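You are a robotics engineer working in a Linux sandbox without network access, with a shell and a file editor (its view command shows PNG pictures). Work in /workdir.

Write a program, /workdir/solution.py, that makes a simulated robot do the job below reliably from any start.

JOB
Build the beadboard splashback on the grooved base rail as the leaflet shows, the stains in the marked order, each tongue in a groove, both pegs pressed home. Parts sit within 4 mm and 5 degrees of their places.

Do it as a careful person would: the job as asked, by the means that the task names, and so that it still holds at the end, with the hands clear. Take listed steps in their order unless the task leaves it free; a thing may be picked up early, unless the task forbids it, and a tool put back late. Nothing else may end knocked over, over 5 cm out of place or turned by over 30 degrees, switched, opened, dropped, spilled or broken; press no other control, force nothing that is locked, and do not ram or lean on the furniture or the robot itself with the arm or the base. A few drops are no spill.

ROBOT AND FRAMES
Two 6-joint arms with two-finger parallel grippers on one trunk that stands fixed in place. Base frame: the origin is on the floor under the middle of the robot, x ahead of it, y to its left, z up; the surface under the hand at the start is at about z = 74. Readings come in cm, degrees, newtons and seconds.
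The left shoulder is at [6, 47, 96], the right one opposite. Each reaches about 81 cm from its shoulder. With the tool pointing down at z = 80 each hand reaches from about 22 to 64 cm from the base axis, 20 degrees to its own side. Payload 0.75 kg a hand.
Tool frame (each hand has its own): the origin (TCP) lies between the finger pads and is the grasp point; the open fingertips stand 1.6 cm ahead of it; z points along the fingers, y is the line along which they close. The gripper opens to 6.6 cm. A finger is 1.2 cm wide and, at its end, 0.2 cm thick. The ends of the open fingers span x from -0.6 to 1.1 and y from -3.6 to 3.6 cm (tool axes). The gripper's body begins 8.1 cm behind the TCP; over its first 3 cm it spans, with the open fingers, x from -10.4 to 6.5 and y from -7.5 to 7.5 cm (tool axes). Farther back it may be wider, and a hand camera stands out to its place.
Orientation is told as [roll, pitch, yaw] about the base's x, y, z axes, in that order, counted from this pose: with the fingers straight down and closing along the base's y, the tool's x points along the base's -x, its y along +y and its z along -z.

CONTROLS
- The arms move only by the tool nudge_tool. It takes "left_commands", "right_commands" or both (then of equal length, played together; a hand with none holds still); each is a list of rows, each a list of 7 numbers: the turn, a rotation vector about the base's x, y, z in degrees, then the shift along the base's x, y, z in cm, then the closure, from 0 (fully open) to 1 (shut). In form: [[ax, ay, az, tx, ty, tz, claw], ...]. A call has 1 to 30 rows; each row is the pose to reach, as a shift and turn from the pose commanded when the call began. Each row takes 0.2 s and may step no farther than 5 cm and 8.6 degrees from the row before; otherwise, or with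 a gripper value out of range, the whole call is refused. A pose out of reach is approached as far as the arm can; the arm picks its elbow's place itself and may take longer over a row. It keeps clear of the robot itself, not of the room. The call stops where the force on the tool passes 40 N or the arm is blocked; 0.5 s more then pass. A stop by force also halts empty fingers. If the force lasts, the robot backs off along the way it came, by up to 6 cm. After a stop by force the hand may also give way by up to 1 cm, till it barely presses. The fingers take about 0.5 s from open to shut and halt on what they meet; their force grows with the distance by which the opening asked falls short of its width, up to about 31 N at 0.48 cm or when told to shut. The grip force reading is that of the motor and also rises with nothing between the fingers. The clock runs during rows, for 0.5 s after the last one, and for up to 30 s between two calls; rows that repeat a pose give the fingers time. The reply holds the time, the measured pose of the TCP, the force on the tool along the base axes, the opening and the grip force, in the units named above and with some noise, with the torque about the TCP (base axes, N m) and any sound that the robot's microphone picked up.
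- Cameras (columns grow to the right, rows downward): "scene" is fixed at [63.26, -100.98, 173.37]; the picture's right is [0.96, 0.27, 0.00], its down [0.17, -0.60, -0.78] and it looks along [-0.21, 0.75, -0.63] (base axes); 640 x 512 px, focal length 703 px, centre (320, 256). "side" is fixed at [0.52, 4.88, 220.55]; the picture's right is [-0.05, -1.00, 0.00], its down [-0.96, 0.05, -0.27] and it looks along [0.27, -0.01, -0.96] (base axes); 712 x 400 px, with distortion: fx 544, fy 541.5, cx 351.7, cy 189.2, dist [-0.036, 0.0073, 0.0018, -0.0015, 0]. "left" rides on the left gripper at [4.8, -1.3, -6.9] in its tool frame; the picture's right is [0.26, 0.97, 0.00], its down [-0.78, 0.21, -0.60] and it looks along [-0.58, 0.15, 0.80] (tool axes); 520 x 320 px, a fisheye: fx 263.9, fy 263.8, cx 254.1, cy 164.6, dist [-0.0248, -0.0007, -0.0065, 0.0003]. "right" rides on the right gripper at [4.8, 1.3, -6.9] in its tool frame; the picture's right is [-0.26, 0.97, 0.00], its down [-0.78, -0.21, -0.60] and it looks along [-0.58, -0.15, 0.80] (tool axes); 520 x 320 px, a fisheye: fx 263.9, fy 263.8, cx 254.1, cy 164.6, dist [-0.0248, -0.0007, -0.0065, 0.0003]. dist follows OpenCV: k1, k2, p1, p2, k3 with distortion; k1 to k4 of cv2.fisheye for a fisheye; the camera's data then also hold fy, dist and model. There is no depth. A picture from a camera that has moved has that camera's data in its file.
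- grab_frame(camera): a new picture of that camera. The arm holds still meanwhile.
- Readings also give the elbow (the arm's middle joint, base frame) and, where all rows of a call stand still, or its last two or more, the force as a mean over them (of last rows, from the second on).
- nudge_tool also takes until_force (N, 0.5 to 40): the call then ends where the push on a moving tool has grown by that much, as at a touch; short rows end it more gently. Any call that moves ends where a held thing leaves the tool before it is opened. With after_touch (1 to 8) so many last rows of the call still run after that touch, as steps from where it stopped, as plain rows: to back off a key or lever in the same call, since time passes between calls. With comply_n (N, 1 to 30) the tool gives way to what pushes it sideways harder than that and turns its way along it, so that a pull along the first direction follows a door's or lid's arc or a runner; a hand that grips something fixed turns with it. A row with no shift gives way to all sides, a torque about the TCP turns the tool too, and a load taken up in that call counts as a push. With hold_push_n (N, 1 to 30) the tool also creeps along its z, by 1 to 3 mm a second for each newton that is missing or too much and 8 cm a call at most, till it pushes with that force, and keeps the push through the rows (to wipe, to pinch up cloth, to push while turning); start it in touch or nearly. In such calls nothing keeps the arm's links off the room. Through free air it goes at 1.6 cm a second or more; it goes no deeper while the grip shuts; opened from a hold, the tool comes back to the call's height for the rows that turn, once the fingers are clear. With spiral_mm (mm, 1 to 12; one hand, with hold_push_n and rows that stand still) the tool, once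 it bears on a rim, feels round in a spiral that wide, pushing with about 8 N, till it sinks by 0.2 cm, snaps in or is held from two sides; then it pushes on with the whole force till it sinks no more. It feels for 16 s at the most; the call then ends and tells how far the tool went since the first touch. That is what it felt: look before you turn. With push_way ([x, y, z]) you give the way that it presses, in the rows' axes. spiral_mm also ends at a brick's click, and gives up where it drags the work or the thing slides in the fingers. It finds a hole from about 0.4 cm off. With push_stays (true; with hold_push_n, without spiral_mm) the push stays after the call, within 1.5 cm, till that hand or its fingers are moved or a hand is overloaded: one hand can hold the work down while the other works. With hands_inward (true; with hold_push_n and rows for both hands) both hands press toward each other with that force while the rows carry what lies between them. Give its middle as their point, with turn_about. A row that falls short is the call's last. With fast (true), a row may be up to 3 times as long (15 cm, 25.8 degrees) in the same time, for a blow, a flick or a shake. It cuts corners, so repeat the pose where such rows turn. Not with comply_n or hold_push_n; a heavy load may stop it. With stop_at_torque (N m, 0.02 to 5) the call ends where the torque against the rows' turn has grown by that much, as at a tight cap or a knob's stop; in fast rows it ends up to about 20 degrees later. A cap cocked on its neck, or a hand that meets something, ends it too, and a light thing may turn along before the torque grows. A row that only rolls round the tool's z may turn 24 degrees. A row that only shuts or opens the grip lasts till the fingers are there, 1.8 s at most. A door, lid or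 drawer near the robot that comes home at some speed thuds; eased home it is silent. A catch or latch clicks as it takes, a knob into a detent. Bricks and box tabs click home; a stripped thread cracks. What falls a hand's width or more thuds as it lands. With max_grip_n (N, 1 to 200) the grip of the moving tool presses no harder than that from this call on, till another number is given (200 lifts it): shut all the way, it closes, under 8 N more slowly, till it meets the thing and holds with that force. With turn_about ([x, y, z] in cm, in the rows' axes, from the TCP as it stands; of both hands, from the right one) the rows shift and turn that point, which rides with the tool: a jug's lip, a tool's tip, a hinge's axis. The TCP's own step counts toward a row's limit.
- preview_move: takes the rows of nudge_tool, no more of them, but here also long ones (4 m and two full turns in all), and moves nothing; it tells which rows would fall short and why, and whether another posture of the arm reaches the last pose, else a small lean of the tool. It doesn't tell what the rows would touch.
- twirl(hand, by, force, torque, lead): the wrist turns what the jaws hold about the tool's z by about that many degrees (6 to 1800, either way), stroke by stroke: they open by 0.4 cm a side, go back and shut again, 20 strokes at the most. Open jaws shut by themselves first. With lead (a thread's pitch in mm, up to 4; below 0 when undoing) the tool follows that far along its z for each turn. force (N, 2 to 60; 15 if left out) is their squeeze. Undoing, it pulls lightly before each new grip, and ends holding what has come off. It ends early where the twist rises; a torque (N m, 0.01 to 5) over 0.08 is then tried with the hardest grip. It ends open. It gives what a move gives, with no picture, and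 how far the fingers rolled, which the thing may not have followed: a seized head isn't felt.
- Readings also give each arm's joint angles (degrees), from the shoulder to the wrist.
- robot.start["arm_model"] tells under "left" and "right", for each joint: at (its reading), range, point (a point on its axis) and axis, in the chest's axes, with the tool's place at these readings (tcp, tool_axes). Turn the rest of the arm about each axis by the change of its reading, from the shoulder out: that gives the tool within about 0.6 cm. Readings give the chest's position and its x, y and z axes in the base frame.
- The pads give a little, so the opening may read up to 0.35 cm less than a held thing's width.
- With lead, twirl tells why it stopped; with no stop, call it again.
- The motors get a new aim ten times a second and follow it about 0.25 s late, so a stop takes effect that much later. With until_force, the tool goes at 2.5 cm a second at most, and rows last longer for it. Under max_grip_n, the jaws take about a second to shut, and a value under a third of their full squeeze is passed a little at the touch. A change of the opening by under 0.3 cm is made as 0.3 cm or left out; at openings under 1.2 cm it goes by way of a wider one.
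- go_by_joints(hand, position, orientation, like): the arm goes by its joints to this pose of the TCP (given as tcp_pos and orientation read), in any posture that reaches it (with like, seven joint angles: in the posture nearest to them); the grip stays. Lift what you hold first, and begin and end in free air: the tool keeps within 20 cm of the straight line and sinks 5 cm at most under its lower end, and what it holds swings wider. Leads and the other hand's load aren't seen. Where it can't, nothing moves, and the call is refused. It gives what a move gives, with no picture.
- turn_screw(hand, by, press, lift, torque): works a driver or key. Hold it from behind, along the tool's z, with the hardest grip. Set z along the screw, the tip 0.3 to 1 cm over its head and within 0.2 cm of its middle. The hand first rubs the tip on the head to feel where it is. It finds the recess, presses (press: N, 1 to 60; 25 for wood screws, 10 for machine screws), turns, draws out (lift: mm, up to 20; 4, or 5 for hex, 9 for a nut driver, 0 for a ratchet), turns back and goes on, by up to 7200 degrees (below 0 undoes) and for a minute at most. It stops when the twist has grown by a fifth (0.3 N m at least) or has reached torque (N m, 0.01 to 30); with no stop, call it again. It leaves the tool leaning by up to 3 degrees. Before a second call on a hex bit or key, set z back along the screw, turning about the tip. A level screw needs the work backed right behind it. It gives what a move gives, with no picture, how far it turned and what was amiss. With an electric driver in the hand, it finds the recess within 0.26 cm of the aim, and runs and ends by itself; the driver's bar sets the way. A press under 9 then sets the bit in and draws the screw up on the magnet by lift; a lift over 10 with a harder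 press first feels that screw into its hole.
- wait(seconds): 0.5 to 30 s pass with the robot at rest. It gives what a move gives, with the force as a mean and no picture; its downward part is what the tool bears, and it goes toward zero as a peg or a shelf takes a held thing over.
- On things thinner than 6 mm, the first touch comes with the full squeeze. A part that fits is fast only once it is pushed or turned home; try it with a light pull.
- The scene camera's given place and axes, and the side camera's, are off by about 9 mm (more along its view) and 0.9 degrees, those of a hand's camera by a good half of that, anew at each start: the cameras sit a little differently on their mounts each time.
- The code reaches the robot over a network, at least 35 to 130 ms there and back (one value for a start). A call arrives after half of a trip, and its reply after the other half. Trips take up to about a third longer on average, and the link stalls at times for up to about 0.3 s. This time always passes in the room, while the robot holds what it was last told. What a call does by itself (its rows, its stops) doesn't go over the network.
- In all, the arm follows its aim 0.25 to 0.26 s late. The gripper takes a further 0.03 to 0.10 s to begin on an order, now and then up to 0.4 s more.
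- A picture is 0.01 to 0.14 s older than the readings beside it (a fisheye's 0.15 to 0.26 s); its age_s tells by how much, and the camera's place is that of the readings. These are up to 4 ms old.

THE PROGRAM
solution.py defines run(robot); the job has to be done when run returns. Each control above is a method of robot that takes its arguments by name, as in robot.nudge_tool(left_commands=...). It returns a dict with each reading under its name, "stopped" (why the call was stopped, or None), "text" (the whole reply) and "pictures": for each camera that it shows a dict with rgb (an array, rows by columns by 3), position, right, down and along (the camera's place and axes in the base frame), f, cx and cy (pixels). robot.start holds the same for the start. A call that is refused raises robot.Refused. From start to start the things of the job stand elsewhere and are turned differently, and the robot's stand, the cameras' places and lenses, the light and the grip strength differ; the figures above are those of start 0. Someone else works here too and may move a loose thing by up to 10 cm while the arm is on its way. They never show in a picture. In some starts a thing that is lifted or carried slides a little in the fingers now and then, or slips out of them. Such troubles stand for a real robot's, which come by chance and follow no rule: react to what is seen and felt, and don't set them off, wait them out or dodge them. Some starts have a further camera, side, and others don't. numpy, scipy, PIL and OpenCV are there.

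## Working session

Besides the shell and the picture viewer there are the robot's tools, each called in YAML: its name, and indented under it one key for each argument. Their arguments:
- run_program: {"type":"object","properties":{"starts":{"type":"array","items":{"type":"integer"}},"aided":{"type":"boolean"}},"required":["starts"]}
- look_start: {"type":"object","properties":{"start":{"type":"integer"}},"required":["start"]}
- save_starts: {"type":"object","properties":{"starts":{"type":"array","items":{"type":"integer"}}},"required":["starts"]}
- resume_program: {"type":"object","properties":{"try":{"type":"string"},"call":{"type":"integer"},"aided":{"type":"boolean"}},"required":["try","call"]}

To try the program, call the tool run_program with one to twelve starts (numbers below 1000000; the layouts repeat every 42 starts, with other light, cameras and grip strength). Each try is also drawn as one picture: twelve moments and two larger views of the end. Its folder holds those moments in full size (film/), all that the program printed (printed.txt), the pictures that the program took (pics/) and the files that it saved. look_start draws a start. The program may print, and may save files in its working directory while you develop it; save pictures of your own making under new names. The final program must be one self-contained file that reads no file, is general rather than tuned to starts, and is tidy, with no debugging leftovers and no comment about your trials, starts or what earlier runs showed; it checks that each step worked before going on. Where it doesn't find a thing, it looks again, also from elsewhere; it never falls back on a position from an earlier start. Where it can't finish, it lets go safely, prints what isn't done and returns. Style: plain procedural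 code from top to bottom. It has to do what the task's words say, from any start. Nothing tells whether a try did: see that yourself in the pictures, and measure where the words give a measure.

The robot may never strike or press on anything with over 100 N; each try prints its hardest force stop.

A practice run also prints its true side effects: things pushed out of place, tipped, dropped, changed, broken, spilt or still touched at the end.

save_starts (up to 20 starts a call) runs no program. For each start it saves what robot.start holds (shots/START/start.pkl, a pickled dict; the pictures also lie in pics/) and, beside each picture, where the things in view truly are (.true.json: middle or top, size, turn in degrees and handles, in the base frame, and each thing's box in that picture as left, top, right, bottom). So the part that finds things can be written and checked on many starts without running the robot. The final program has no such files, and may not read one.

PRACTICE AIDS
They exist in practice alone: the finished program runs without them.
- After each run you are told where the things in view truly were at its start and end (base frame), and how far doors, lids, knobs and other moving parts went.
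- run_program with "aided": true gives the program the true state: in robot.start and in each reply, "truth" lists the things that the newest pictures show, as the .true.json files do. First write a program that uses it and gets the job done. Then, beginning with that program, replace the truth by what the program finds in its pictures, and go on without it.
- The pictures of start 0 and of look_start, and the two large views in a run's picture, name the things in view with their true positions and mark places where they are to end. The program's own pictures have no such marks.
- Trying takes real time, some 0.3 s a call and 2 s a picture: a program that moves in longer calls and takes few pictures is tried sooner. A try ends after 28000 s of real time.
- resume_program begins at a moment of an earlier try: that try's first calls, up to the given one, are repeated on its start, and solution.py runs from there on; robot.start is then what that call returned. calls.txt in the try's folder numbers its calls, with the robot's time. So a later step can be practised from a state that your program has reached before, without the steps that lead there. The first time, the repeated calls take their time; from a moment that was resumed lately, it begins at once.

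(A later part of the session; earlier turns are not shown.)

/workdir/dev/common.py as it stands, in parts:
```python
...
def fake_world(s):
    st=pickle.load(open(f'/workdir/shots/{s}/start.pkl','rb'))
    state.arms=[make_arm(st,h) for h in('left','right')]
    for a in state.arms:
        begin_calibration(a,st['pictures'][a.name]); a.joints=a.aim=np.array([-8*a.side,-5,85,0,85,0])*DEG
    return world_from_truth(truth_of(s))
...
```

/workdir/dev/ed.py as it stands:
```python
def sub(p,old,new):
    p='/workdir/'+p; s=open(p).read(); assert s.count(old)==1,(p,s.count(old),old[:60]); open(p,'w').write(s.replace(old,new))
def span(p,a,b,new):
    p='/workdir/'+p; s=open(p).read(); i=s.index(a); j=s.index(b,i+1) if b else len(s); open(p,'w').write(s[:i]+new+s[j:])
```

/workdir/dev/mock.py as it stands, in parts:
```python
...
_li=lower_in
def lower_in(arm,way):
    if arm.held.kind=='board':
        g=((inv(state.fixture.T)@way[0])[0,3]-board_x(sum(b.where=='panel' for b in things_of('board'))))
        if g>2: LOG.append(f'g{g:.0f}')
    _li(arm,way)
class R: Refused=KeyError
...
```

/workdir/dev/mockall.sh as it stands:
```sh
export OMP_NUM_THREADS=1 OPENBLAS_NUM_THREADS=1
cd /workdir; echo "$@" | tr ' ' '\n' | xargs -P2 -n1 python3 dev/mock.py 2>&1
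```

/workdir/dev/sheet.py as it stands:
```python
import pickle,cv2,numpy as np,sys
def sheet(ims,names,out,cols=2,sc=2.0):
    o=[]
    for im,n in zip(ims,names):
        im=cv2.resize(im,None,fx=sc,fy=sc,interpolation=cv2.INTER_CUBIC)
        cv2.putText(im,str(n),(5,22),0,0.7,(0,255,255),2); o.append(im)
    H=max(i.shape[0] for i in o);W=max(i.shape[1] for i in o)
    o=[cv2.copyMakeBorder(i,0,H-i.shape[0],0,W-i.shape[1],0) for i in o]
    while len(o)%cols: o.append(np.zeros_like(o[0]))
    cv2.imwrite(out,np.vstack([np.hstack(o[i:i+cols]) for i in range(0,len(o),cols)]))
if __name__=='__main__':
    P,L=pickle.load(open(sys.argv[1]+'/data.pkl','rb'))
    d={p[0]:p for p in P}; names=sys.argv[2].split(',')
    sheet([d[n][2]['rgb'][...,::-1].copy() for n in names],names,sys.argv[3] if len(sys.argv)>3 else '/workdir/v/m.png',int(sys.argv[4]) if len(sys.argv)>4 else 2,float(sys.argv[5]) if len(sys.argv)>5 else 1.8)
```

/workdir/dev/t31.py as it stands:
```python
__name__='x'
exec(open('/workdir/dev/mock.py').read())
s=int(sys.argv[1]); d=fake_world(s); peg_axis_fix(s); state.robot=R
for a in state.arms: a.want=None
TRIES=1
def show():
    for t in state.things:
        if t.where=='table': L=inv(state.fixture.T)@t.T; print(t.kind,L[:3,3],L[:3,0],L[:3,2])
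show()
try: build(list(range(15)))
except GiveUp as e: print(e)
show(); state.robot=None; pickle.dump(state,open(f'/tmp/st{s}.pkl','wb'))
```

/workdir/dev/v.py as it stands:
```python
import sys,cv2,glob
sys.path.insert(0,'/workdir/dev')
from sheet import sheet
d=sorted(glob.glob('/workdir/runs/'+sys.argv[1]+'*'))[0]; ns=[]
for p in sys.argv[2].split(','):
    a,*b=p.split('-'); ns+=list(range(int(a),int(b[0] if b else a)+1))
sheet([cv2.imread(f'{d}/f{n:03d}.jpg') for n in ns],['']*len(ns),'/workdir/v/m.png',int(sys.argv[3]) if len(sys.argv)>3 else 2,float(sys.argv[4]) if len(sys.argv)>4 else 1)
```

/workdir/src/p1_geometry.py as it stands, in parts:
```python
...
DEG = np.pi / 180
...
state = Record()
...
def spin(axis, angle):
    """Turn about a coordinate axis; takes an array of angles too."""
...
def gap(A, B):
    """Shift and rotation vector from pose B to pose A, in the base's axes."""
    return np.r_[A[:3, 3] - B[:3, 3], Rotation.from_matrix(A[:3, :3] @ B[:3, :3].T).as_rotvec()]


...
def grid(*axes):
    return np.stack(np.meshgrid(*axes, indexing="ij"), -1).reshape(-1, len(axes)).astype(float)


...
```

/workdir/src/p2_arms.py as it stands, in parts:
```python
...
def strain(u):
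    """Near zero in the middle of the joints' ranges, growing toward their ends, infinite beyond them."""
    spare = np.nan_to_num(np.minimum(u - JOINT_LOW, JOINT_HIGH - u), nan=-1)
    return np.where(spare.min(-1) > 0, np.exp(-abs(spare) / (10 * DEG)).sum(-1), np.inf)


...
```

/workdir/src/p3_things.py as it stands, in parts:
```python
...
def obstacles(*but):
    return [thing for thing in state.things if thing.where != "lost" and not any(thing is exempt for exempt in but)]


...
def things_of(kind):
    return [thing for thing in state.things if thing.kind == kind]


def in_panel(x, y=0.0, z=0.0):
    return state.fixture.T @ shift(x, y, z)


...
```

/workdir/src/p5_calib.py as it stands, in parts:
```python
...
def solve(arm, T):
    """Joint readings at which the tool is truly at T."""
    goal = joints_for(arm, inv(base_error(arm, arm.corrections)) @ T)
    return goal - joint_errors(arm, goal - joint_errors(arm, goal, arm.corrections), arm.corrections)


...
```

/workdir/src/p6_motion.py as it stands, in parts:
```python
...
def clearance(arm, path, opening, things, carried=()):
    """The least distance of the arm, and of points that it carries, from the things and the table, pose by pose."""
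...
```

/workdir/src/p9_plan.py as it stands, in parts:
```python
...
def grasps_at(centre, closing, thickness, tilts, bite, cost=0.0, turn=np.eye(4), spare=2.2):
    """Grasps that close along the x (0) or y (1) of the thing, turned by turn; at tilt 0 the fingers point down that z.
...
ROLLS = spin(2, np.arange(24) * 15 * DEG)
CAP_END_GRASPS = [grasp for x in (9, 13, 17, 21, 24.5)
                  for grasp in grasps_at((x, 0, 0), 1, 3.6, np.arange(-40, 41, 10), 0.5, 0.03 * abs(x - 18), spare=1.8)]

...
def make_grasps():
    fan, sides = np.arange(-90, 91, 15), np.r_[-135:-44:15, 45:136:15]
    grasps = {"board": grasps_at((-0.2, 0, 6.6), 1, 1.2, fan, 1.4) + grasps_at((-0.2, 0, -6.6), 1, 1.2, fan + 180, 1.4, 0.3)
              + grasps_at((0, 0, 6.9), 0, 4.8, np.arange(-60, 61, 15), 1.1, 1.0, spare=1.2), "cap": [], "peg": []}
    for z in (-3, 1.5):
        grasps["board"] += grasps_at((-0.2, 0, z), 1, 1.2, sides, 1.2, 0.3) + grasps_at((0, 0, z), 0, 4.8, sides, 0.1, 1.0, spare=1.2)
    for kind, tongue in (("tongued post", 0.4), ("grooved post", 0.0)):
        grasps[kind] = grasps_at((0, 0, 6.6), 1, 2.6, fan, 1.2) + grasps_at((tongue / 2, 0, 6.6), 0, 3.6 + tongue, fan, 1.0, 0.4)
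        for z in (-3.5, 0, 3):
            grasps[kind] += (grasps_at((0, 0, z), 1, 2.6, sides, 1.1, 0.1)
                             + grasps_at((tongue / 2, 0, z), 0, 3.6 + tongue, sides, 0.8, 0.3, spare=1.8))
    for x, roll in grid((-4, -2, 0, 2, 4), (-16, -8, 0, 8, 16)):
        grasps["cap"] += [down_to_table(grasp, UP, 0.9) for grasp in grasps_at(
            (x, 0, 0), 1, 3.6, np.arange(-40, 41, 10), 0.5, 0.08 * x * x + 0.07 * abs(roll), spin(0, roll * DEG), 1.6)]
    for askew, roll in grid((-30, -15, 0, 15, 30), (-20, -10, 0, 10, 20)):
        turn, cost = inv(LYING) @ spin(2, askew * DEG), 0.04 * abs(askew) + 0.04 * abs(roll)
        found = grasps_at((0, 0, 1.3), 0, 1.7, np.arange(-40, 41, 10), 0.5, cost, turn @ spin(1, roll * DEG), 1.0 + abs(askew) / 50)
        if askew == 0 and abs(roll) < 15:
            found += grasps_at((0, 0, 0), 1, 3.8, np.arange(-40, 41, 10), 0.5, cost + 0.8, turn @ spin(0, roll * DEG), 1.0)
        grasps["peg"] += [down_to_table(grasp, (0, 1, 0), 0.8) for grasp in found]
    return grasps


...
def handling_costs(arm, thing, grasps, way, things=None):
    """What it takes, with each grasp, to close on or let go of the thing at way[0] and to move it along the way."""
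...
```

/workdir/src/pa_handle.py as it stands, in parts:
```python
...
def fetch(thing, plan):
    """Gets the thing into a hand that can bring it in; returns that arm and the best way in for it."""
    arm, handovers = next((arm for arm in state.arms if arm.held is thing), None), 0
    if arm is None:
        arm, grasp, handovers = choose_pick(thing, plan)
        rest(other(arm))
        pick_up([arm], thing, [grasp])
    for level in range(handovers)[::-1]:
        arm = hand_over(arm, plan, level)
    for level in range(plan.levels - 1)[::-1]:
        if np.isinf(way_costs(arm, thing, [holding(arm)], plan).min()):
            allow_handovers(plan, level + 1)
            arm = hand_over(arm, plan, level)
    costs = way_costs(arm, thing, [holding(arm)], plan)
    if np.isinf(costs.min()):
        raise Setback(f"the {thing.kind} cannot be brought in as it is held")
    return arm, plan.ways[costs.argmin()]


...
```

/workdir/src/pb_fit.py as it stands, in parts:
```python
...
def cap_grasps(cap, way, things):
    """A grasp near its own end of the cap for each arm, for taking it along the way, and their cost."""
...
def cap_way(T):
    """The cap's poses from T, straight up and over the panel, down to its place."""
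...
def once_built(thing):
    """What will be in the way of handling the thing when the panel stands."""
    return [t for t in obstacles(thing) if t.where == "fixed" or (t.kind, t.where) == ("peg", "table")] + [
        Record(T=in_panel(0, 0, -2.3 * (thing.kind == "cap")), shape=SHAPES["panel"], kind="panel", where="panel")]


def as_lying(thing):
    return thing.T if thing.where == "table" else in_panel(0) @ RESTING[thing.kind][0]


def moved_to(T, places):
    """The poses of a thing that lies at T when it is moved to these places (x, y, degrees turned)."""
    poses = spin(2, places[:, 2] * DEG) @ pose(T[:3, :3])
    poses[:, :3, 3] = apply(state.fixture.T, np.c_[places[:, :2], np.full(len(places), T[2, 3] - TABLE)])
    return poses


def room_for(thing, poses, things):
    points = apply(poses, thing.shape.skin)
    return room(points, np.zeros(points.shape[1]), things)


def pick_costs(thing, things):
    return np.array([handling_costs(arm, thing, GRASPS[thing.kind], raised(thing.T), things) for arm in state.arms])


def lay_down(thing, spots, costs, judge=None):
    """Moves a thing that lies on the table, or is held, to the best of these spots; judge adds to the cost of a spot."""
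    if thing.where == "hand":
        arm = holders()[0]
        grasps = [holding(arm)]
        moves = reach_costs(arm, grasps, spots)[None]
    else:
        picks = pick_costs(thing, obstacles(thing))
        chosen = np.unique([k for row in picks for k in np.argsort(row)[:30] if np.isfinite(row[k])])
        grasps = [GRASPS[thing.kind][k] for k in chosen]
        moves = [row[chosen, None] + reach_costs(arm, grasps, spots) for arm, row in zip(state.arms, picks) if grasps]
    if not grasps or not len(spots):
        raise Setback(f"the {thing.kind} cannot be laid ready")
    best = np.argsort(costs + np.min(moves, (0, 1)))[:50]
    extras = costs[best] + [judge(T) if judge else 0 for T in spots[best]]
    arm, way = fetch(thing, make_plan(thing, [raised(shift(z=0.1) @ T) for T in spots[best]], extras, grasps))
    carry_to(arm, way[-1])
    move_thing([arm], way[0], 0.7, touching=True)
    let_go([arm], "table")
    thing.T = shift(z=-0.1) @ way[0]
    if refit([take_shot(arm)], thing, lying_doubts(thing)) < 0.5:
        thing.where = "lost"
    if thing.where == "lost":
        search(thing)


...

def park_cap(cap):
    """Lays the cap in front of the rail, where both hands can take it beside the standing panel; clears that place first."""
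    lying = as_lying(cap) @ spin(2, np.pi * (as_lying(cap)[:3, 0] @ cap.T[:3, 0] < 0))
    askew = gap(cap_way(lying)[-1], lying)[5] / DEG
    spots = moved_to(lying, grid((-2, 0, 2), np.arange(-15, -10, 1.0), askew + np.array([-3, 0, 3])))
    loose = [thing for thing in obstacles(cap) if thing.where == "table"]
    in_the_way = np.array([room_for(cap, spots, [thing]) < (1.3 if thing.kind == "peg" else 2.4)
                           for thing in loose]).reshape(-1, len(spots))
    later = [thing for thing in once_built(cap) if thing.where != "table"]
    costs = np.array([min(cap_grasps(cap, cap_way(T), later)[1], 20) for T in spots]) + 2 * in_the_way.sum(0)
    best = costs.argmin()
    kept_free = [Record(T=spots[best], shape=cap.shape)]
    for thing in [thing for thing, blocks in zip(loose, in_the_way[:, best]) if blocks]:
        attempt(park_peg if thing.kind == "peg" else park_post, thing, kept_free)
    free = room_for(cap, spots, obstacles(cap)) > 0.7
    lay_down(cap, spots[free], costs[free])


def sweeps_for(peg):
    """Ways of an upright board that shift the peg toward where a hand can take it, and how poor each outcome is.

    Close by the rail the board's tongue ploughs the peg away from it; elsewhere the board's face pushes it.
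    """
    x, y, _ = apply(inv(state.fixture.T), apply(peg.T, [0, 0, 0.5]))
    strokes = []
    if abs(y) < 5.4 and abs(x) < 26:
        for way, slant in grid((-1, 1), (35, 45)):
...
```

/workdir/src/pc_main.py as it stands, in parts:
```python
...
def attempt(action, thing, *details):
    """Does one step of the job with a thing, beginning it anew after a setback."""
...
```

```bash
cd /workdir; python3 - <<'EOF'
exec(open('/workdir/dev/ed.py').read())
sub('dev/mock.py','def lower_in(arm,way):','def lower_in(arm,way,*a):')
sub('dev/mock.py','    _li(arm,way)','    _li(arm,way,*a)')
sub('dev/mock.py',"if arm.held.kind=='board':","if arm.held.kind=='board' and not a:")
EOF
export OMP_NUM_THREADS=1; (python3 dev/t31.py 41 > /tmp/a41.txt 2>&1 &) ; cat > dev/t24.py <<'EOF'
__name__='x'; exec(open('/workdir/dev/mock.py').read())
fake_world(2); cap=things_of('cap')[0]; arm=state.arms[0]; later=[t for t in once_built(cap) if t.where!='table']
print(arm.upper,arm.fore,arm.hand,arm.shoulder)
for px,py in ((0,-12),(3.5,-12),(3.5,-15)):
 cap.T=in_panel(px,py,1.1); way=cap_way(cap.T)
 for x in (21,23,24.5,25.5):
  for g in grasps_at((-x,0,0),1,3.6,[-55,-50,-45,-40,-30,-20,20,30,40,45,50,55],.5,spare=1.8):
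    u=solve(arm,way@g.G)
    if np.isfinite(strain(u)).all(): print((px,py),x,g.G[:3,2].round(2),g.G[2,0].round(1),strain(u).max().round(1),(u[[0,-2]]/DEG).round().tolist(),clearance(arm,u[:1],5.4,[cap]+later),clearance(arm,u,3.6,later).min().round(2),handling_costs(arm,cap,[g],way,later),handling_costs(arm,cap,[g],way[:-3:-1],later))
EOF
python3 dev/t24.py | cut -c1-200; sleep 60; cat /tmp/a41.txt
```

```text
30.586979255885996 29.99860330082052 19.9661137931246 [ 6.01 47.   96.  ]
(0, -12) 21 [ 0.82  0.   -0.57] -0.8 0.4 [[-26.0, 50.0, 90.0, -83.0, 48.0, 129.0], [-20.0, 51.0, 42.0, -54.0, 72.0, 81.0]] [-1.63] -1.63 [inf] [1.12]
(0, -12) 21 [ 0.82  0.   -0.57] 0.8 0.3 [[-25.0, 51.0, 90.0, -83.0, 48.0, -50.0], [-20.0, 51.0, 43.0, -54.0, 71.0, -98.0]] [-3.23] -3.23 [inf] [0.99]
(0, -12) 21 [ 0.77  0.   -0.64] -0.8 0.5 [[-27.0, 49.0, 89.0, -76.0, 45.0, 122.0], [-21.0, 53.0, 36.0, -48.0, 74.0, 75.0]] [-1.52] -1.52 [inf] [1.28]
(0, -12) 21 [ 0.77  0.   -0.64] 0.8 0.5 [[-26.0, 49.0, 90.0, -76.0, 45.0, -57.0], [-21.0, 52.0, 38.0, -48.0, 74.0, -104.0]] [-2.94] -2.94 [inf] [1.13]
(0, -12) 21 [ 0.71  0.   -0.71] -0.7 1.0 [[-28.0, 48.0, 88.0, -68.0, 42.0, 114.0], [-23.0, 56.0, 28.0, -42.0, 79.0, 69.0]] [-1.16] -1.16 [inf] [1.73]
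(0, -12) 21 [ 0.71  0.   -0.71] 0.7 0.8 [[-28.0, 48.0, 89.0, -69.0, 42.0, -65.0], [-22.0, 55.0, 31.0, -42.0, 78.0, -109.0]] [-3.22] -3.22 [inf] [1.43]
(0, -12) 23 [ 0.82  0.   -0.57] -0.8 0.3 [[-23.0, 49.0, 92.0, -82.0, 49.0, 132.0], [-19.0, 49.0, 46.0, -55.0, 72.0, 83.0]] [-3.2] -3.2 [inf] [1.02]
(0, -12) 23 [ 0.82  0.   -0.57] 0.8 0.3 [[-23.0, 50.0, 93.0, -83.0, 49.0, -47.0], [-18.0, 49.0, 48.0, -55.0, 72.0, -95.0]] [-3.23] -3.23 [inf] [0.91]
(0, -12) 23 [ 0.77  0.   -0.64] -0.8 0.3 [[-25.0, 48.0, 92.0, -76.0, 46.0, 125.0], [-20.0, 50.0, 42.0, -49.0, 74.0, 78.0]] [-2.4] -2.4 [inf] [1.1]
(0, -12) 23 [ 0.77  0.   -0.64] 0.8 0.3 [[-24.0, 48.0, 92.0, -76.0, 46.0, -54.0], [-19.0, 50.0, 43.0, -49.0, 74.0, -101.0]] [-2.94] -2.94 [inf] [0.98]
(0, -12) 23 [ 0.71  0.   -0.71] -0.7 0.5 [[-26.0, 47.0, 91.0, -69.0, 43.0, 117.0], [-21.0, 52.0, 36.0, -43.0, 77.0, 73.0]] [-1.63] -1.63 [inf] [1.27]
(0, -12) 23 [ 0.71  0.   -0.71] 0.7 0.5 [[-26.0, 47.0, 91.0, -69.0, 43.0, -62.0], [-20.0, 51.0, 38.0, -43.0, 77.0, -106.0]] [-3.22] -3.22 [inf] [1.12]
(0, -12) 23 [ 0.64  0.   -0.77] -0.6 1.1 [[-28.0, 46.0, 89.0, -60.0, 41.0, 108.0], [-22.0, 55.0, 27.0, -37.0, 83.0, 68.0]] [-0.86] -0.86 [inf] [1.79]
(0, -12) 23 [ 0.64  0.   -0.77] 0.6 0.8 [[-27.0, 46.0, 90.0, -61.0, 41.0, -71.0], [-22.0, 54.0, 30.0, -37.0, 81.0, -111.0]] [-2.04] -2.04 [inf] [1.46]
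(0, -12) 24.5 [ 0.82  0.   -0.57] -0.8 0.2 [[-22.0, 49.0, 94.0, -82.0, 50.0, 133.0], [-17.0, 47.0, 49.0, -55.0, 72.0, 85.0]] [-3.2] -3.2 [inf] [0.97]
(0, -12) 24.5 [ 0.82  0.   -0.57] 0.8 0.2 [[-21.0, 49.0, 94.0, -82.0, 50.0, -46.0], [-17.0, 47.0, 50.0, -56.0, 72.0, -93.0]] [-3.23] -3.23 [inf] [0.87]
(0, -12) 24.5 [ 0.77  0.   -0.64] -0.8 0.3 [[-23.0, 47.0, 94.0, -76.0, 47.0, 127.0], [-18.0, 48.0, 45.0, -49.0, 74.0, 80.0]] [-2.4] -2.4 [inf] [1.03]
(0, -12) 24.5 [ 0.77  0.   -0.64] 0.8 0.3 [[-22.0, 48.0, 94.0, -76.0, 47.0, -52.0], [-18.0, 48.0, 46.0, -49.0, 74.0, -98.0]] [-2.88] -2.88 [inf] [0.92]
(0, -12) 24.5 [ 0.71  0.   -0.71] -0.7 0.4 [[-24.0, 46.0, 93.0, -69.0, 44.0, 119.0], [-19.0, 50.0, 40.0, -43.0, 77.0, 75.0]] [-1.63] -1.63 [inf] [1.12]
(0, -12) 24.5 [ 0.71  0.   -0.71] 0.7 0.3 [[-24.0, 46.0, 93.0, -69.0, 44.0, -60.0], [-19.0, 49.0, 41.0, -43.0, 76.0, -103.0]] [-3.22] -3.22 [inf] [1.]
(0, -12) 24.5 [ 0.64  0.   -0.77] -0.6 0.6 [[-26.0, 45.0, 91.0, -60.0, 42.0, 110.0], [-21.0, 52.0, 33.0, -38.0, 81.0, 71.0]] [-0.86] -0.86 [inf] [1.35]
(0, -12) 24.5 [ 0.64  0.   -0.77] 0.6 0.5 [[-25.0, 45.0, 92.0, -61.0, 42.0, -68.0], [-20.0, 51.0, 35.0, -38.0, 80.0, -108.0]] [-2.04] -2.04 [inf] [1.17]
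(0, -12) 25.5 [ 0.82  0.   -0.57] -0.8 0.2 [[-20.0, 48.0, 95.0, -82.0, 51.0, 134.0], [-16.0, 47.0, 51.0, -56.0, 73.0, 87.0]] [-3.2] -3.2 [inf] [0.95]
(0, -12) 25.5 [ 0.82  0.   -0.57] 0.8 0.2 [[-20.0, 49.0, 95.0, -82.0, 51.0, -45.0], [-16.0, 47.0, 52.0, -56.0, 72.0, -92.0]] [-3.23] -3.23 [inf] [0.85]
(0, -12) 25.5 [ 0.77  0.   -0.64] -0.8 0.2 [[-22.0, 47.0, 95.0, -76.0, 47.0, 128.0], [-17.0, 47.0, 47.0, -49.0, 74.0, 82.0]] [-2.4] -2.4 [inf] [0.99]
(0, -12) 25.5 [ 0.77  0.   -0.64] 0.8 0.2 [[-21.0, 47.0, 95.0, -76.0, 47.0, -51.0], [-17.0, 47.0, 48.0, -50.0, 74.0, -97.0]] [-2.88] -2.88 [inf] [0.89]
(0, -12) 25.5 [ 0.71  0.   -0.71] -0.7 0.3 [[-23.0, 45.0, 94.0, -69.0, 44.0, 120.0], [-18.0, 48.0, 42.0, -44.0, 77.0, 77.0]] [-1.63] -1.63 [inf] [1.06]
(0, -12) 25.5 [ 0.71  0.   -0.71] 0.7 0.3 [[-23.0, 46.0, 94.0, -69.0, 44.0, -59.0], [-18.0, 48.0, 44.0, -44.0, 76.0, -102.0]] [-2.85] -2.85 [inf] [0.95]
(0, -12) 25.5 [ 0.64  0.   -0.77] -0.6 0.5 [[-25.0, 44.0, 93.0, -61.0, 42.0, 112.0], [-20.0, 50.0, 36.0, -38.0, 80.0, 72.0]] [-0.86] -0.86 [inf] [1.21]
(0, -12) 25.5 [ 0.64  0.   -0.77] 0.6 0.4 [[-24.0, 45.0, 93.0, -61.0, 42.0, -67.0], [-19.0, 50.0, 38.0, -38.0, 80.0, -106.0]] [-2.04] -2.04 [inf] [1.07]
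(3.5, -12) 21 [ 0.82  0.   -0.57] -0.8 0.4 [[-29.0, 52.0, 85.0, -83.0, 46.0, 125.0], [-20.0, 51.0, 42.0, -54.0, 72.0, 81.0]] [0.] 0.0 [inf] [1.12]
(3.5, -12) 21 [ 0.82  0.   -0.57] 0.8 0.3 [[-29.0, 53.0, 85.0, -83.0, 46.0, -54.0], [-20.0, 51.0, 43.0, -54.0, 71.0, -98.0]] [-2.92] -2.92 [inf] [0.99]
(3.5, -12) 21 [ 0.77  0.   -0.64] -0.8 0.5 [[-31.0, 51.0, 84.0, -75.0, 43.0, 117.0], [-21.0, 53.0, 36.0, -48.0, 74.0, 75.0]] [0.52] 0.42 [1.28] [1.28]
(3.5, -12) 21 [ 0.77  0.   -0.64] 0.8 0.5 [[-30.0, 52.0, 85.0, -76.0, 43.0, -61.0], [-21.0, 52.0, 38.0, -48.0, 74.0, -104.0]] [-2.94] -2.94 [inf] [1.13]
(3.5, -12) 21 [ 0.71  0.   -0.71] -0.7 1.0 [[-32.0, 50.0, 83.0, -66.0, 41.0, 108.0], [-23.0, 56.0, 28.0, -42.0, 79.0, 69.0]] [0.52] 0.42 [1.73] [1.73]
(3.5, -12) 21 [ 0.71  0.   -0.71] 0.7 0.8 [[-31.0, 50.0, 83.0, -67.0, 41.0, -70.0], [-22.0, 55.0, 31.0, -42.0, 78.0, -109.0]] [-2.55] -2.55 [inf] [1.43]
(3.5, -12) 23 [ 0.82  0.   -0.57] -0.8 0.3 [[-27.0, 51.0, 88.0, -83.0, 47.0, 128.0], [-19.0, 49.0, 46.0, -55.0, 72.0, 83.0]] [-0.13] -0.13 [inf] [1.02]
(3.5, -12) 23 [ 0.82  0.   -0.57] 0.8 0.3 [[-27.0, 52.0, 88.0, -83.0, 47.0, -51.0], [-18.0, 49.0, 48.0, -55.0, 72.0, -95.0]] [-3.23] -3.23 [inf] [0.91]
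(3.5, -12) 23 [ 0.77  0.   -0.64] -0.8 0.3 [[-29.0, 50.0, 87.0, -76.0, 44.0, 120.0], [-20.0, 50.0, 42.0, -49.0, 74.0, 78.0]] [-0.02] -0.02 [inf] [1.1]
(3.5, -12) 23 [ 0.77  0.   -0.64] 0.8 0.3 [[-28.0, 50.0, 88.0, -76.0, 44.0, -59.0], [-19.0, 50.0, 43.0, -49.0, 74.0, -101.0]] [-2.94] -2.94 [inf] [0.98]
(3.5, -12) 23 [ 0.71  0.   -0.71] -0.7 0.5 [[-30.0, 49.0, 86.0, -67.0, 42.0, 112.0], [-21.0, 52.0, 36.0, -43.0, 77.0, 73.0]] [0.23] 0.23 [inf] [1.27]
(3.5, -12) 23 [ 0.71  0.   -0.71] 0.7 0.5 [[-29.0, 49.0, 86.0, -68.0, 42.0, -67.0], [-20.0, 51.0, 38.0, -43.0, 77.0, -106.0]] [-3.22] -3.22 [inf] [1.12]
(3.5, -12) 23 [ 0.64  0.   -0.77] -0.6 1.1 [[-31.0, 48.0, 84.0, -58.0, 40.0, 102.0], [-22.0, 55.0, 27.0, -37.0, 83.0, 68.0]] [0.53] 0.43 [1.79] [1.79]
(3.5, -12) 23 [ 0.64  0.   -0.77] 0.6 0.8 [[-31.0, 48.0, 85.0, -59.0, 40.0, -76.0], [-22.0, 54.0, 30.0, -37.0, 81.0, -111.0]] [-2.04] -2.04 [inf] [1.46]
(3.5, -12) 24.5 [ 0.82  0.   -0.57] -0.8 0.2 [[-26.0, 50.0, 90.0, -83.0, 48.0, 129.0], [-17.0, 47.0, 49.0, -55.0, 72.0, 85.0]] [-1.63] -1.63 [inf] [0.97]
(3.5, -12) 24.5 [ 0.82  0.   -0.57] 0.8 0.2 [[-25.0, 51.0, 90.0, -83.0, 48.0, -50.0], [-17.0, 47.0, 50.0, -56.0, 72.0, -93.0]] [-3.23] -3.23 [inf] [0.87]
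(3.5, -12) 24.5 [ 0.77  0.   -0.64] -0.8 0.3 [[-27.0, 49.0, 89.0, -76.0, 45.0, 122.0], [-18.0, 48.0, 45.0, -49.0, 74.0, 80.0]] [-1.52] -1.52 [inf] [1.03]
(3.5, -12) 24.5 [ 0.77  0.   -0.64] 0.8 0.3 [[-26.0, 49.0, 90.0, -76.0, 45.0, -57.0], [-18.0, 48.0, 46.0, -49.0, 74.0, -98.0]] [-2.94] -2.94 [inf] [0.92]
(3.5, -12) 24.5 [ 0.71  0.   -0.71] -0.7 0.4 [[-28.0, 48.0, 88.0, -68.0, 42.0, 114.0], [-19.0, 50.0, 40.0, -43.0, 77.0, 75.0]] [-1.16] -1.16 [inf] [1.12]
(3.5, -12) 24.5 [ 0.71  0.   -0.71] 0.7 0.3 [[-28.0, 48.0, 89.0, -69.0, 42.0, -65.0], [-19.0, 49.0, 41.0, -43.0, 76.0, -103.0]] [-3.22] -3.22 [inf] [1.]
(3.5, -12) 24.5 [ 0.64  0.   -0.77] -0.6 0.6 [[-30.0, 47.0, 86.0, -59.0, 41.0, 105.0], [-21.0, 52.0, 33.0, -38.0, 81.0, 71.0]] [-0.46] -0.46 [inf] [1.35]
(3.5, -12) 24.5 [ 0.64  0.   -0.77] 0.6 0.5 [[-29.0, 47.0, 87.0, -60.0, 41.0, -74.0], [-20.0, 51.0, 35.0, -38.0, 80.0, -108.0]] [-2.04] -2.04 [inf] [1.17]
(3.5, -12) 25.5 [ 0.82  0.   -0.57] -0.8 0.2 [[-25.0, 50.0, 91.0, -83.0, 49.0, 131.0], [-16.0, 47.0, 51.0, -56.0, 73.0, 87.0]] [-2.63] -2.63 [inf] [0.95]
(3.5, -12) 25.5 [ 0.82  0.   -0.57] 0.8 0.2 [[-24.0, 50.0, 91.0, -83.0, 49.0, -48.0], [-16.0, 47.0, 52.0, -56.0, 72.0, -92.0]] [-3.23] -3.23 [inf] [0.85]
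(3.5, -12) 25.5 [ 0.77  0.   -0.64] -0.8 0.2 [[-26.0, 48.0, 91.0, -76.0, 45.0, 124.0], [-17.0, 47.0, 47.0, -49.0, 74.0, 82.0]] [-2.4] -2.4 [inf] [0.99]
(3.5, -12) 25.5 [ 0.77  0.   -0.64] 0.8 0.2 [[-25.0, 49.0, 91.0, -77.0, 45.0, -55.0], [-17.0, 47.0, 48.0, -50.0, 74.0, -97.0]] [-2.94] -2.94 [inf] [0.89]
(3.5, -12) 25.5 [ 0.71  0.   -0.71] -0.7 0.3 [[-27.0, 47.0, 89.0, -68.0, 43.0, 116.0], [-18.0, 48.0, 42.0, -44.0, 77.0, 77.0]] [-1.63] -1.63 [inf] [1.06]
(3.5, -12) 25.5 [ 0.71  0.   -0.71] 0.7 0.3 [[-27.0, 48.0, 90.0, -69.0, 43.0, -63.0], [-18.0, 48.0, 44.0, -44.0, 76.0, -102.0]] [-3.22] -3.22 [inf] [0.95]
(3.5, -12) 25.5 [ 0.64  0.   -0.77] -0.6 0.5 [[-29.0, 46.0, 88.0, -59.0, 41.0, 107.0], [-20.0, 50.0, 36.0, -38.0, 80.0, 72.0]] [-0.86] -0.86 [inf] [1.21]
(3.5, -12) 25.5 [ 0.64  0.   -0.77] 0.6 0.4 [[-28.0, 47.0, 88.0, -60.0, 41.0, -72.0], [-19.0, 50.0, 38.0, -38.0, 80.0, -106.0]] [-2.04] -2.04 [inf] [1.07]
(3.5, -15) 21 [ 0.82  0.   -0.57] -0.8 0.4 [[-31.0, 49.0, 93.0, -89.0, 44.0, 131.0], [-20.0, 51.0, 42.0, -54.0, 72.0, 81.0]] [0.] 0.0 [inf] [1.12]
(3.5, -15) 21 [ 0.82  0.   -0.57] 0.8 0.3 [[-31.0, 50.0, 93.0, -89.0, 45.0, -48.0], [-20.0, 51.0, 43.0, -54.0, 71.0, -98.0]] [-2.92] -2.92 [inf] [0.99]
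(3.5, -15) 21 [ 0.77  0.   -0.64] -0.8 0.5 [[-33.0, 48.0, 92.0, -81.0, 41.0, 123.0], [-21.0, 53.0, 36.0, -48.0, 74.0, 75.0]] [0.52] 0.42 [1.28] [1.28]
(3.5, -15) 21 [ 0.77  0.   -0.64] 0.8 0.5 [[-32.0, 48.0, 92.0, -82.0, 41.0, -55.0], [-21.0, 52.0, 38.0, -48.0, 74.0, -104.0]] [-2.94] -2.94 [inf] [1.13]
(3.5, -15) 21 [ 0.71  0.   -0.71] -0.7 1.0 [[-34.0, 47.0, 90.0, -72.0, 38.0, 114.0], [-23.0, 56.0, 28.0, -42.0, 79.0, 69.0]] [0.52] 0.42 [1.73] [1.73]
(3.5, -15) 21 [ 0.71  0.   -0.71] 0.7 0.8 [[-33.0, 47.0, 91.0, -73.0, 38.0, -65.0], [-22.0, 55.0, 31.0, -42.0, 78.0, -109.0]] [-2.55] -2.55 [inf] [1.43]
(3.5, -15) 23 [ 0.82  0.   -0.57] -0.8 0.3 [[-29.0, 48.0, 96.0, -89.0, 46.0, 134.0], [-19.0, 49.0, 46.0, -55.0, 72.0, 83.0]] [-0.13] -0.13 [inf] [1.02]
(3.5, -15) 23 [ 0.82  0.   -0.57] 0.8 0.3 [[-29.0, 49.0, 96.0, -89.0, 46.0, -45.0], [-18.0, 49.0, 48.0, -55.0, 72.0, -95.0]] [-3.23] -3.23 [inf] [0.91]
(3.5, -15) 23 [ 0.77  0.   -0.64] -0.8 0.3 [[-30.0, 47.0, 95.0, -81.0, 42.0, 126.0], [-20.0, 50.0, 42.0, -49.0, 74.0, 78.0]] [-0.02] -0.02 [inf] [1.1]
(3.5, -15) 23 [ 0.77  0.   -0.64] 0.8 0.3 [[-30.0, 47.0, 95.0, -82.0, 42.0, -53.0], [-19.0, 50.0, 43.0, -49.0, 74.0, -101.0]] [-2.94] -2.94 [inf] [0.98]
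(3.5, -15) 23 [ 0.71  0.   -0.71] -0.7 0.5 [[-32.0, 45.0, 94.0, -73.0, 39.0, 117.0], [-21.0, 52.0, 36.0, -43.0, 77.0, 73.0]] [0.23] 0.23 [inf] [1.27]
(3.5, -15) 23 [ 0.71  0.   -0.71] 0.7 0.5 [[-31.0, 46.0, 94.0, -74.0, 39.0, -61.0], [-20.0, 51.0, 38.0, -43.0, 77.0, -106.0]] [-3.22] -3.22 [inf] [1.12]
(3.5, -15) 23 [ 0.64  0.   -0.77] -0.6 1.1 [[-33.0, 45.0, 92.0, -63.0, 37.0, 107.0], [-22.0, 55.0, 27.0, -37.0, 83.0, 68.0]] [0.53] 0.43 [1.79] [1.79]
(3.5, -15) 23 [ 0.64  0.   -0.77] 0.6 0.8 [[-33.0, 45.0, 92.0, -64.0, 37.0, -72.0], [-22.0, 54.0, 30.0, -37.0, 81.0, -111.0]] [-2.04] -2.04 [inf] [1.46]
(3.5, -15) 24.5 [ 0.82  0.   -0.57] -0.8 0.2 [[-27.0, 47.0, 98.0, -88.0, 47.0, 135.0], [-17.0, 47.0, 49.0, -55.0, 72.0, 85.0]] [-1.63] -1.63 [inf] [0.97]
(3.5, -15) 24.5 [ 0.82  0.   -0.57] 0.8 0.2 [[-27.0, 48.0, 98.0, -89.0, 47.0, -44.0], [-17.0, 47.0, 50.0, -56.0, 72.0, -93.0]] [-3.23] -3.23 [inf] [0.87]
(3.5, -15) 24.5 [ 0.77  0.   -0.64] -0.8 0.3 [[-29.0, 46.0, 97.0, -82.0, 43.0, 128.0], [-18.0, 48.0, 45.0, -49.0, 74.0, 80.0]] [-1.52] -1.52 [inf] [1.03]
(3.5, -15) 24.5 [ 0.77  0.   -0.64] 0.8 0.3 [[-28.0, 46.0, 97.0, -82.0, 43.0, -51.0], [-18.0, 48.0, 46.0, -49.0, 74.0, -98.0]] [-2.94] -2.94 [inf] [0.92]
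(3.5, -15) 24.5 [ 0.71  0.   -0.71] -0.7 0.4 [[-30.0, 44.0, 96.0, -74.0, 40.0, 120.0], [-19.0, 50.0, 40.0, -43.0, 77.0, 75.0]] [-1.16] -1.16 [inf] [1.12]
(3.5, -15) 24.5 [ 0.71  0.   -0.71] 0.7 0.3 [[-30.0, 45.0, 96.0, -74.0, 40.0, -59.0], [-19.0, 49.0, 41.0, -43.0, 76.0, -103.0]] [-3.22] -3.22 [inf] [1.]
(3.5, -15) 24.5 [ 0.64  0.   -0.77] -0.6 0.6 [[-32.0, 44.0, 94.0, -64.0, 38.0, 110.0], [-21.0, 52.0, 33.0, -38.0, 81.0, 71.0]] [-0.46] -0.46 [inf] [1.35]
(3.5, -15) 24.5 [ 0.64  0.   -0.77] 0.6 0.5 [[-31.0, 44.0, 95.0, -65.0, 37.0, -69.0], [-20.0, 51.0, 35.0, -38.0, 80.0, -108.0]] [-2.04] -2.04 [inf] [1.17]
(3.5, -15) 25.5 [ 0.82  0.   -0.57] -0.8 0.2 [[-26.0, 47.0, 99.0, -88.0, 47.0, 136.0], [-16.0, 47.0, 51.0, -56.0, 73.0, 87.0]] [-2.63] -2.63 [inf] [0.95]
(3.5, -15) 25.5 [ 0.82  0.   -0.57] 0.8 0.2 [[-26.0, 47.0, 99.0, -88.0, 48.0, -43.0], [-16.0, 47.0, 52.0, -56.0, 72.0, -92.0]] [-3.23] -3.23 [inf] [0.85]
(3.5, -15) 25.5 [ 0.77  0.   -0.64] -0.8 0.2 [[-28.0, 45.0, 98.0, -82.0, 43.0, 129.0], [-17.0, 47.0, 47.0, -49.0, 74.0, 82.0]] [-2.4] -2.4 [inf] [0.99]
(3.5, -15) 25.5 [ 0.77  0.   -0.64] 0.8 0.2 [[-27.0, 46.0, 98.0, -82.0, 44.0, -49.0], [-17.0, 47.0, 48.0, -50.0, 74.0, -97.0]] [-2.94] -2.94 [inf] [0.89]
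(3.5, -15) 25.5 [ 0.71  0.   -0.71] -0.7 0.3 [[-29.0, 44.0, 97.0, -74.0, 40.0, 121.0], [-18.0, 48.0, 42.0, -44.0, 77.0, 77.0]] [-1.63] -1.63 [inf] [1.06]
(3.5, -15) 25.5 [ 0.71  0.   -0.71] 0.7 0.3 [[-28.0, 44.0, 97.0, -74.0, 40.0, -58.0], [-18.0, 48.0, 44.0, -44.0, 76.0, -102.0]] [-3.22] -3.22 [inf] [0.95]
(3.5, -15) 25.5 [ 0.64  0.   -0.77] -0.6 0.5 [[-31.0, 43.0, 96.0, -65.0, 38.0, 111.0], [-20.0, 50.0, 36.0, -38.0, 80.0, 72.0]] [-0.86] -0.86 [inf] [1.21]
(3.5, -15) 25.5 [ 0.64  0.   -0.77] 0.6 0.4 [[-30.0, 43.0, 96.0, -65.0, 38.0, -67.0], [-19.0, 50.0, 38.0, -38.0, 80.0, -106.0]] [-2.04] -2.04 [inf] [1.07]
tongued post [-18.99 -17.82   1.3 ] [ 0.45 -0.89  0.  ] [-0.89 -0.45  0.  ]
grooved post [ 17.9 -14.1   1.3] [0.21 0.98 0.  ] [ 0.98 -0.21  0.  ]
cap [-13.2  12.1   1.1] [-1.    0.07  0.  ] [0. 0. 1.]
peg [-24.8  -8.3   0.8] [0.29 0.96 0.  ] [ 0.96 -0.29  0.  ]
peg [-8.5  5.1  0.8] [0.99 0.11 0.  ] [ 0.11 -0.99  0.  ]
no grasp brings the grooved post to its place
peg [-24.8  -8.3   0.8] [0.29 0.96 0.  ] [ 0.96 -0.29  0.  ]
cap [  2.  -13.    1.1] [-1.  0.  0.] [0. 0. 1.]
peg [  8.  -24.    0.8] [-0.92  0.4   0.  ] [0.4  0.92 0.  ]
```

```bash
cd /workdir; python3 - <<'EOF'
exec(open('/workdir/dev/ed.py').read())
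sub('src/p9_plan.py','''for x in (9, 13, 17, 21, 24.5)
                  for grasp in grasps_at((x, 0, 0), 1, 3.6, np.arange(-40, 41, 10), 0.5''','''for x in (9, 13, 17, 19.5, 21, 24.5)
                  for grasp in grasps_at((x, 0, 0), 1, 3.6, np.r_[-50, -45, -40:41:10, 45, 50], 0.5''')
sub('src/pb_fit.py','grid((-2, 0, 2), np.arange(-15, -10, 1.0)','grid((-3.4, -2, 0, 2, 3.4), np.arange(-15, -10, 1.0)')
EOF
cat > dev/t32.py <<'EOF'
exec(open('/workdir/dev/common.py').read())
vars(state).update(vars(pickle.load(open('/tmp/st41.pkl','rb'))))
p=things_of('grooved post')[0]; p.where='table'; L=inv(state.fixture.T)@p.T; print(L[:3,3],L[:3,2])
for nm,th in(('all',obstacles(p)),('fixed',[t for t in obstacles(p) if t.where=='fixed']),('nopeg',[t for t in obstacles(p) if t.kind!='peg']),('nocap',[t for t in obstacles(p) if t.kind!='cap'])):
    c=pick_costs(p,th); print(nm,np.isfinite(c).sum(1),c.min(1))
EOF
python3 dev/t32.py
```

```text
[ 17.  -18.    1.3] [ 1. -0.  0.]
all [0 0] [inf inf]
fixed [14 33] [0.99 0.66]
nopeg [0 0] [inf inf]
nocap [14 33] [0.99 0.66]
```

```bash
cd /workdir; cat > /tmp/e5.py <<'EOF'
exec(open('/workdir/dev/ed.py').read())
span('src/pb_fit.py','def park_cap(','def sweeps_for','''def crowding(cap, spots):
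    """For each loose thing (rows), at which of these spots the cap would keep the fingers from it."""
    loose = [thing for thing in obstacles(cap) if thing.where == "table"]
    return loose, np.array([room_for(cap, spots, [thing]) < (1.3 if thing.kind == "peg" else 2.4)
                            for thing in loose]).reshape(-1, len(spots))


def park_cap(cap):
    """Lays the cap in front of the rail, where both hands can take it beside the standing panel; clears that place first."""
    lying = as_lying(cap) @ spin(2, np.pi * (as_lying(cap)[:3, 0] @ cap.T[:3, 0] < 0))
    askew = gap(cap_way(lying)[-1], lying)[5] / DEG
    spots = moved_to(lying, grid((-3.4, -2, 0, 2, 3.4), np.arange(-15, -10, 1.0), askew + np.array([-3, 0, 3])))
    later = [thing for thing in once_built(cap) if thing.where != "table"]
    costs = np.array([min(cap_grasps(cap, cap_way(T), later)[1], 20) for T in spots])
    loose, crowded = crowding(cap, spots)
    best = np.argmin(costs + 2 * crowded.sum(0))
    for thing, in_the_way in zip(loose, crowded[:, best]):
        if in_the_way and cap.where == "table":
            attempt(park_peg if thing.kind == "peg" else park_post, thing, [Record(T=spots[best], shape=cap.shape)])
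    free = room_for(cap, spots, obstacles(cap)) > 0.7
    lay_down(cap, spots[free], (costs + 10 * crowding(cap, spots)[1].sum(0))[free])


def make_room(thing):
    """Where a loose neighbour keeps the fingers from a lying thing, moves that neighbour away."""
    for neighbour in obstacles(thing):
        if (thing.where == neighbour.where == "table" and np.isinf(pick_costs(thing, obstacles(thing)).min())
                and np.isfinite(pick_costs(thing, obstacles(thing, neighbour)).min())):
            moves = grid(np.arange(-9, 10, 1.5), np.arange(-9, 10, 1.5), (-4, 0, 4))
            spots = moved_to(neighbour.T, moves + (inv(state.fixture.T) @ neighbour.T)[:3, 3] * (1, 1, 0))
            free = (room_for(neighbour, spots, obstacles(neighbour)) > 0.7) & (room_for(neighbour, spots, [thing]) > 2.8)
            lay_down(neighbour, spots[free], 0.2 * norm(moves[free], axis=1))


''')
sub('src/p9_plan.py','''sides, 0.8, 0.3, spare=1.8))
''','''sides, 0.8, 0.3, spare=1.8))
        for z in (-1.5, 1.5):
            grasps[kind] += grasps_at((tongue / 2, 0, z), 0, 3.6 + tongue, sides[abs(abs(sides) - 90) < 40], -0.1, 2.0, spare=0.9)
''')
sub('src/pa_handle.py','''    if arm is None:
        arm, grasp''','''    if arm is None:
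        make_room(thing)
        arm, grasp''')
sub('src/pb_fit.py','''    else:
        picks = pick_costs(thing, obstacles(thing))
''','''    else:
        make_room(thing)
        picks = pick_costs(thing, obstacles(thing))
''')
EOF
python3 /tmp/e5.py; (dev/mockall.sh 2 41 > /tmp/mock1.txt &); sed -n 1,11p runs/023_start43/log.txt | cut -c1-200;  python3 dev/v.py 023_start43 2,6,8,9 2 0.8
```

```text
[50s c26] find cap@[ 2.4 -6.9  1.1] True [1]
[50s c26] find grooved post@[ 17.  -20.8   1.3] True [2]
[50s c26] find grooved post@[ -3.1 -15.2   1.3] True [3]
[50s c26] find peg@[-21.3 -18.2   0.8] True [4]
[50s c26] find peg@[3.6 4.4 0.8] True [5]
[50s c26] saved s01
[50s c26] > settle_groove grooved post@[ 17.  -20.8   1.3]
[67s c28] fit grooved post table [6] 0.26 L126 [ 0.07 -0.    0.23 -0.    0.08  0.  ]
[67s c28] fit grooved post table [7] 0.26 L126 [ 0.07 -0.    0.25 -0.    0.09  0.  ]
[67s c28]   !! settle_groove Setback the grooved post is no longer where it was ['settle_groove:1980', 'look_closely:1972', 'confirm:1400']
[67s c28] > recover
```

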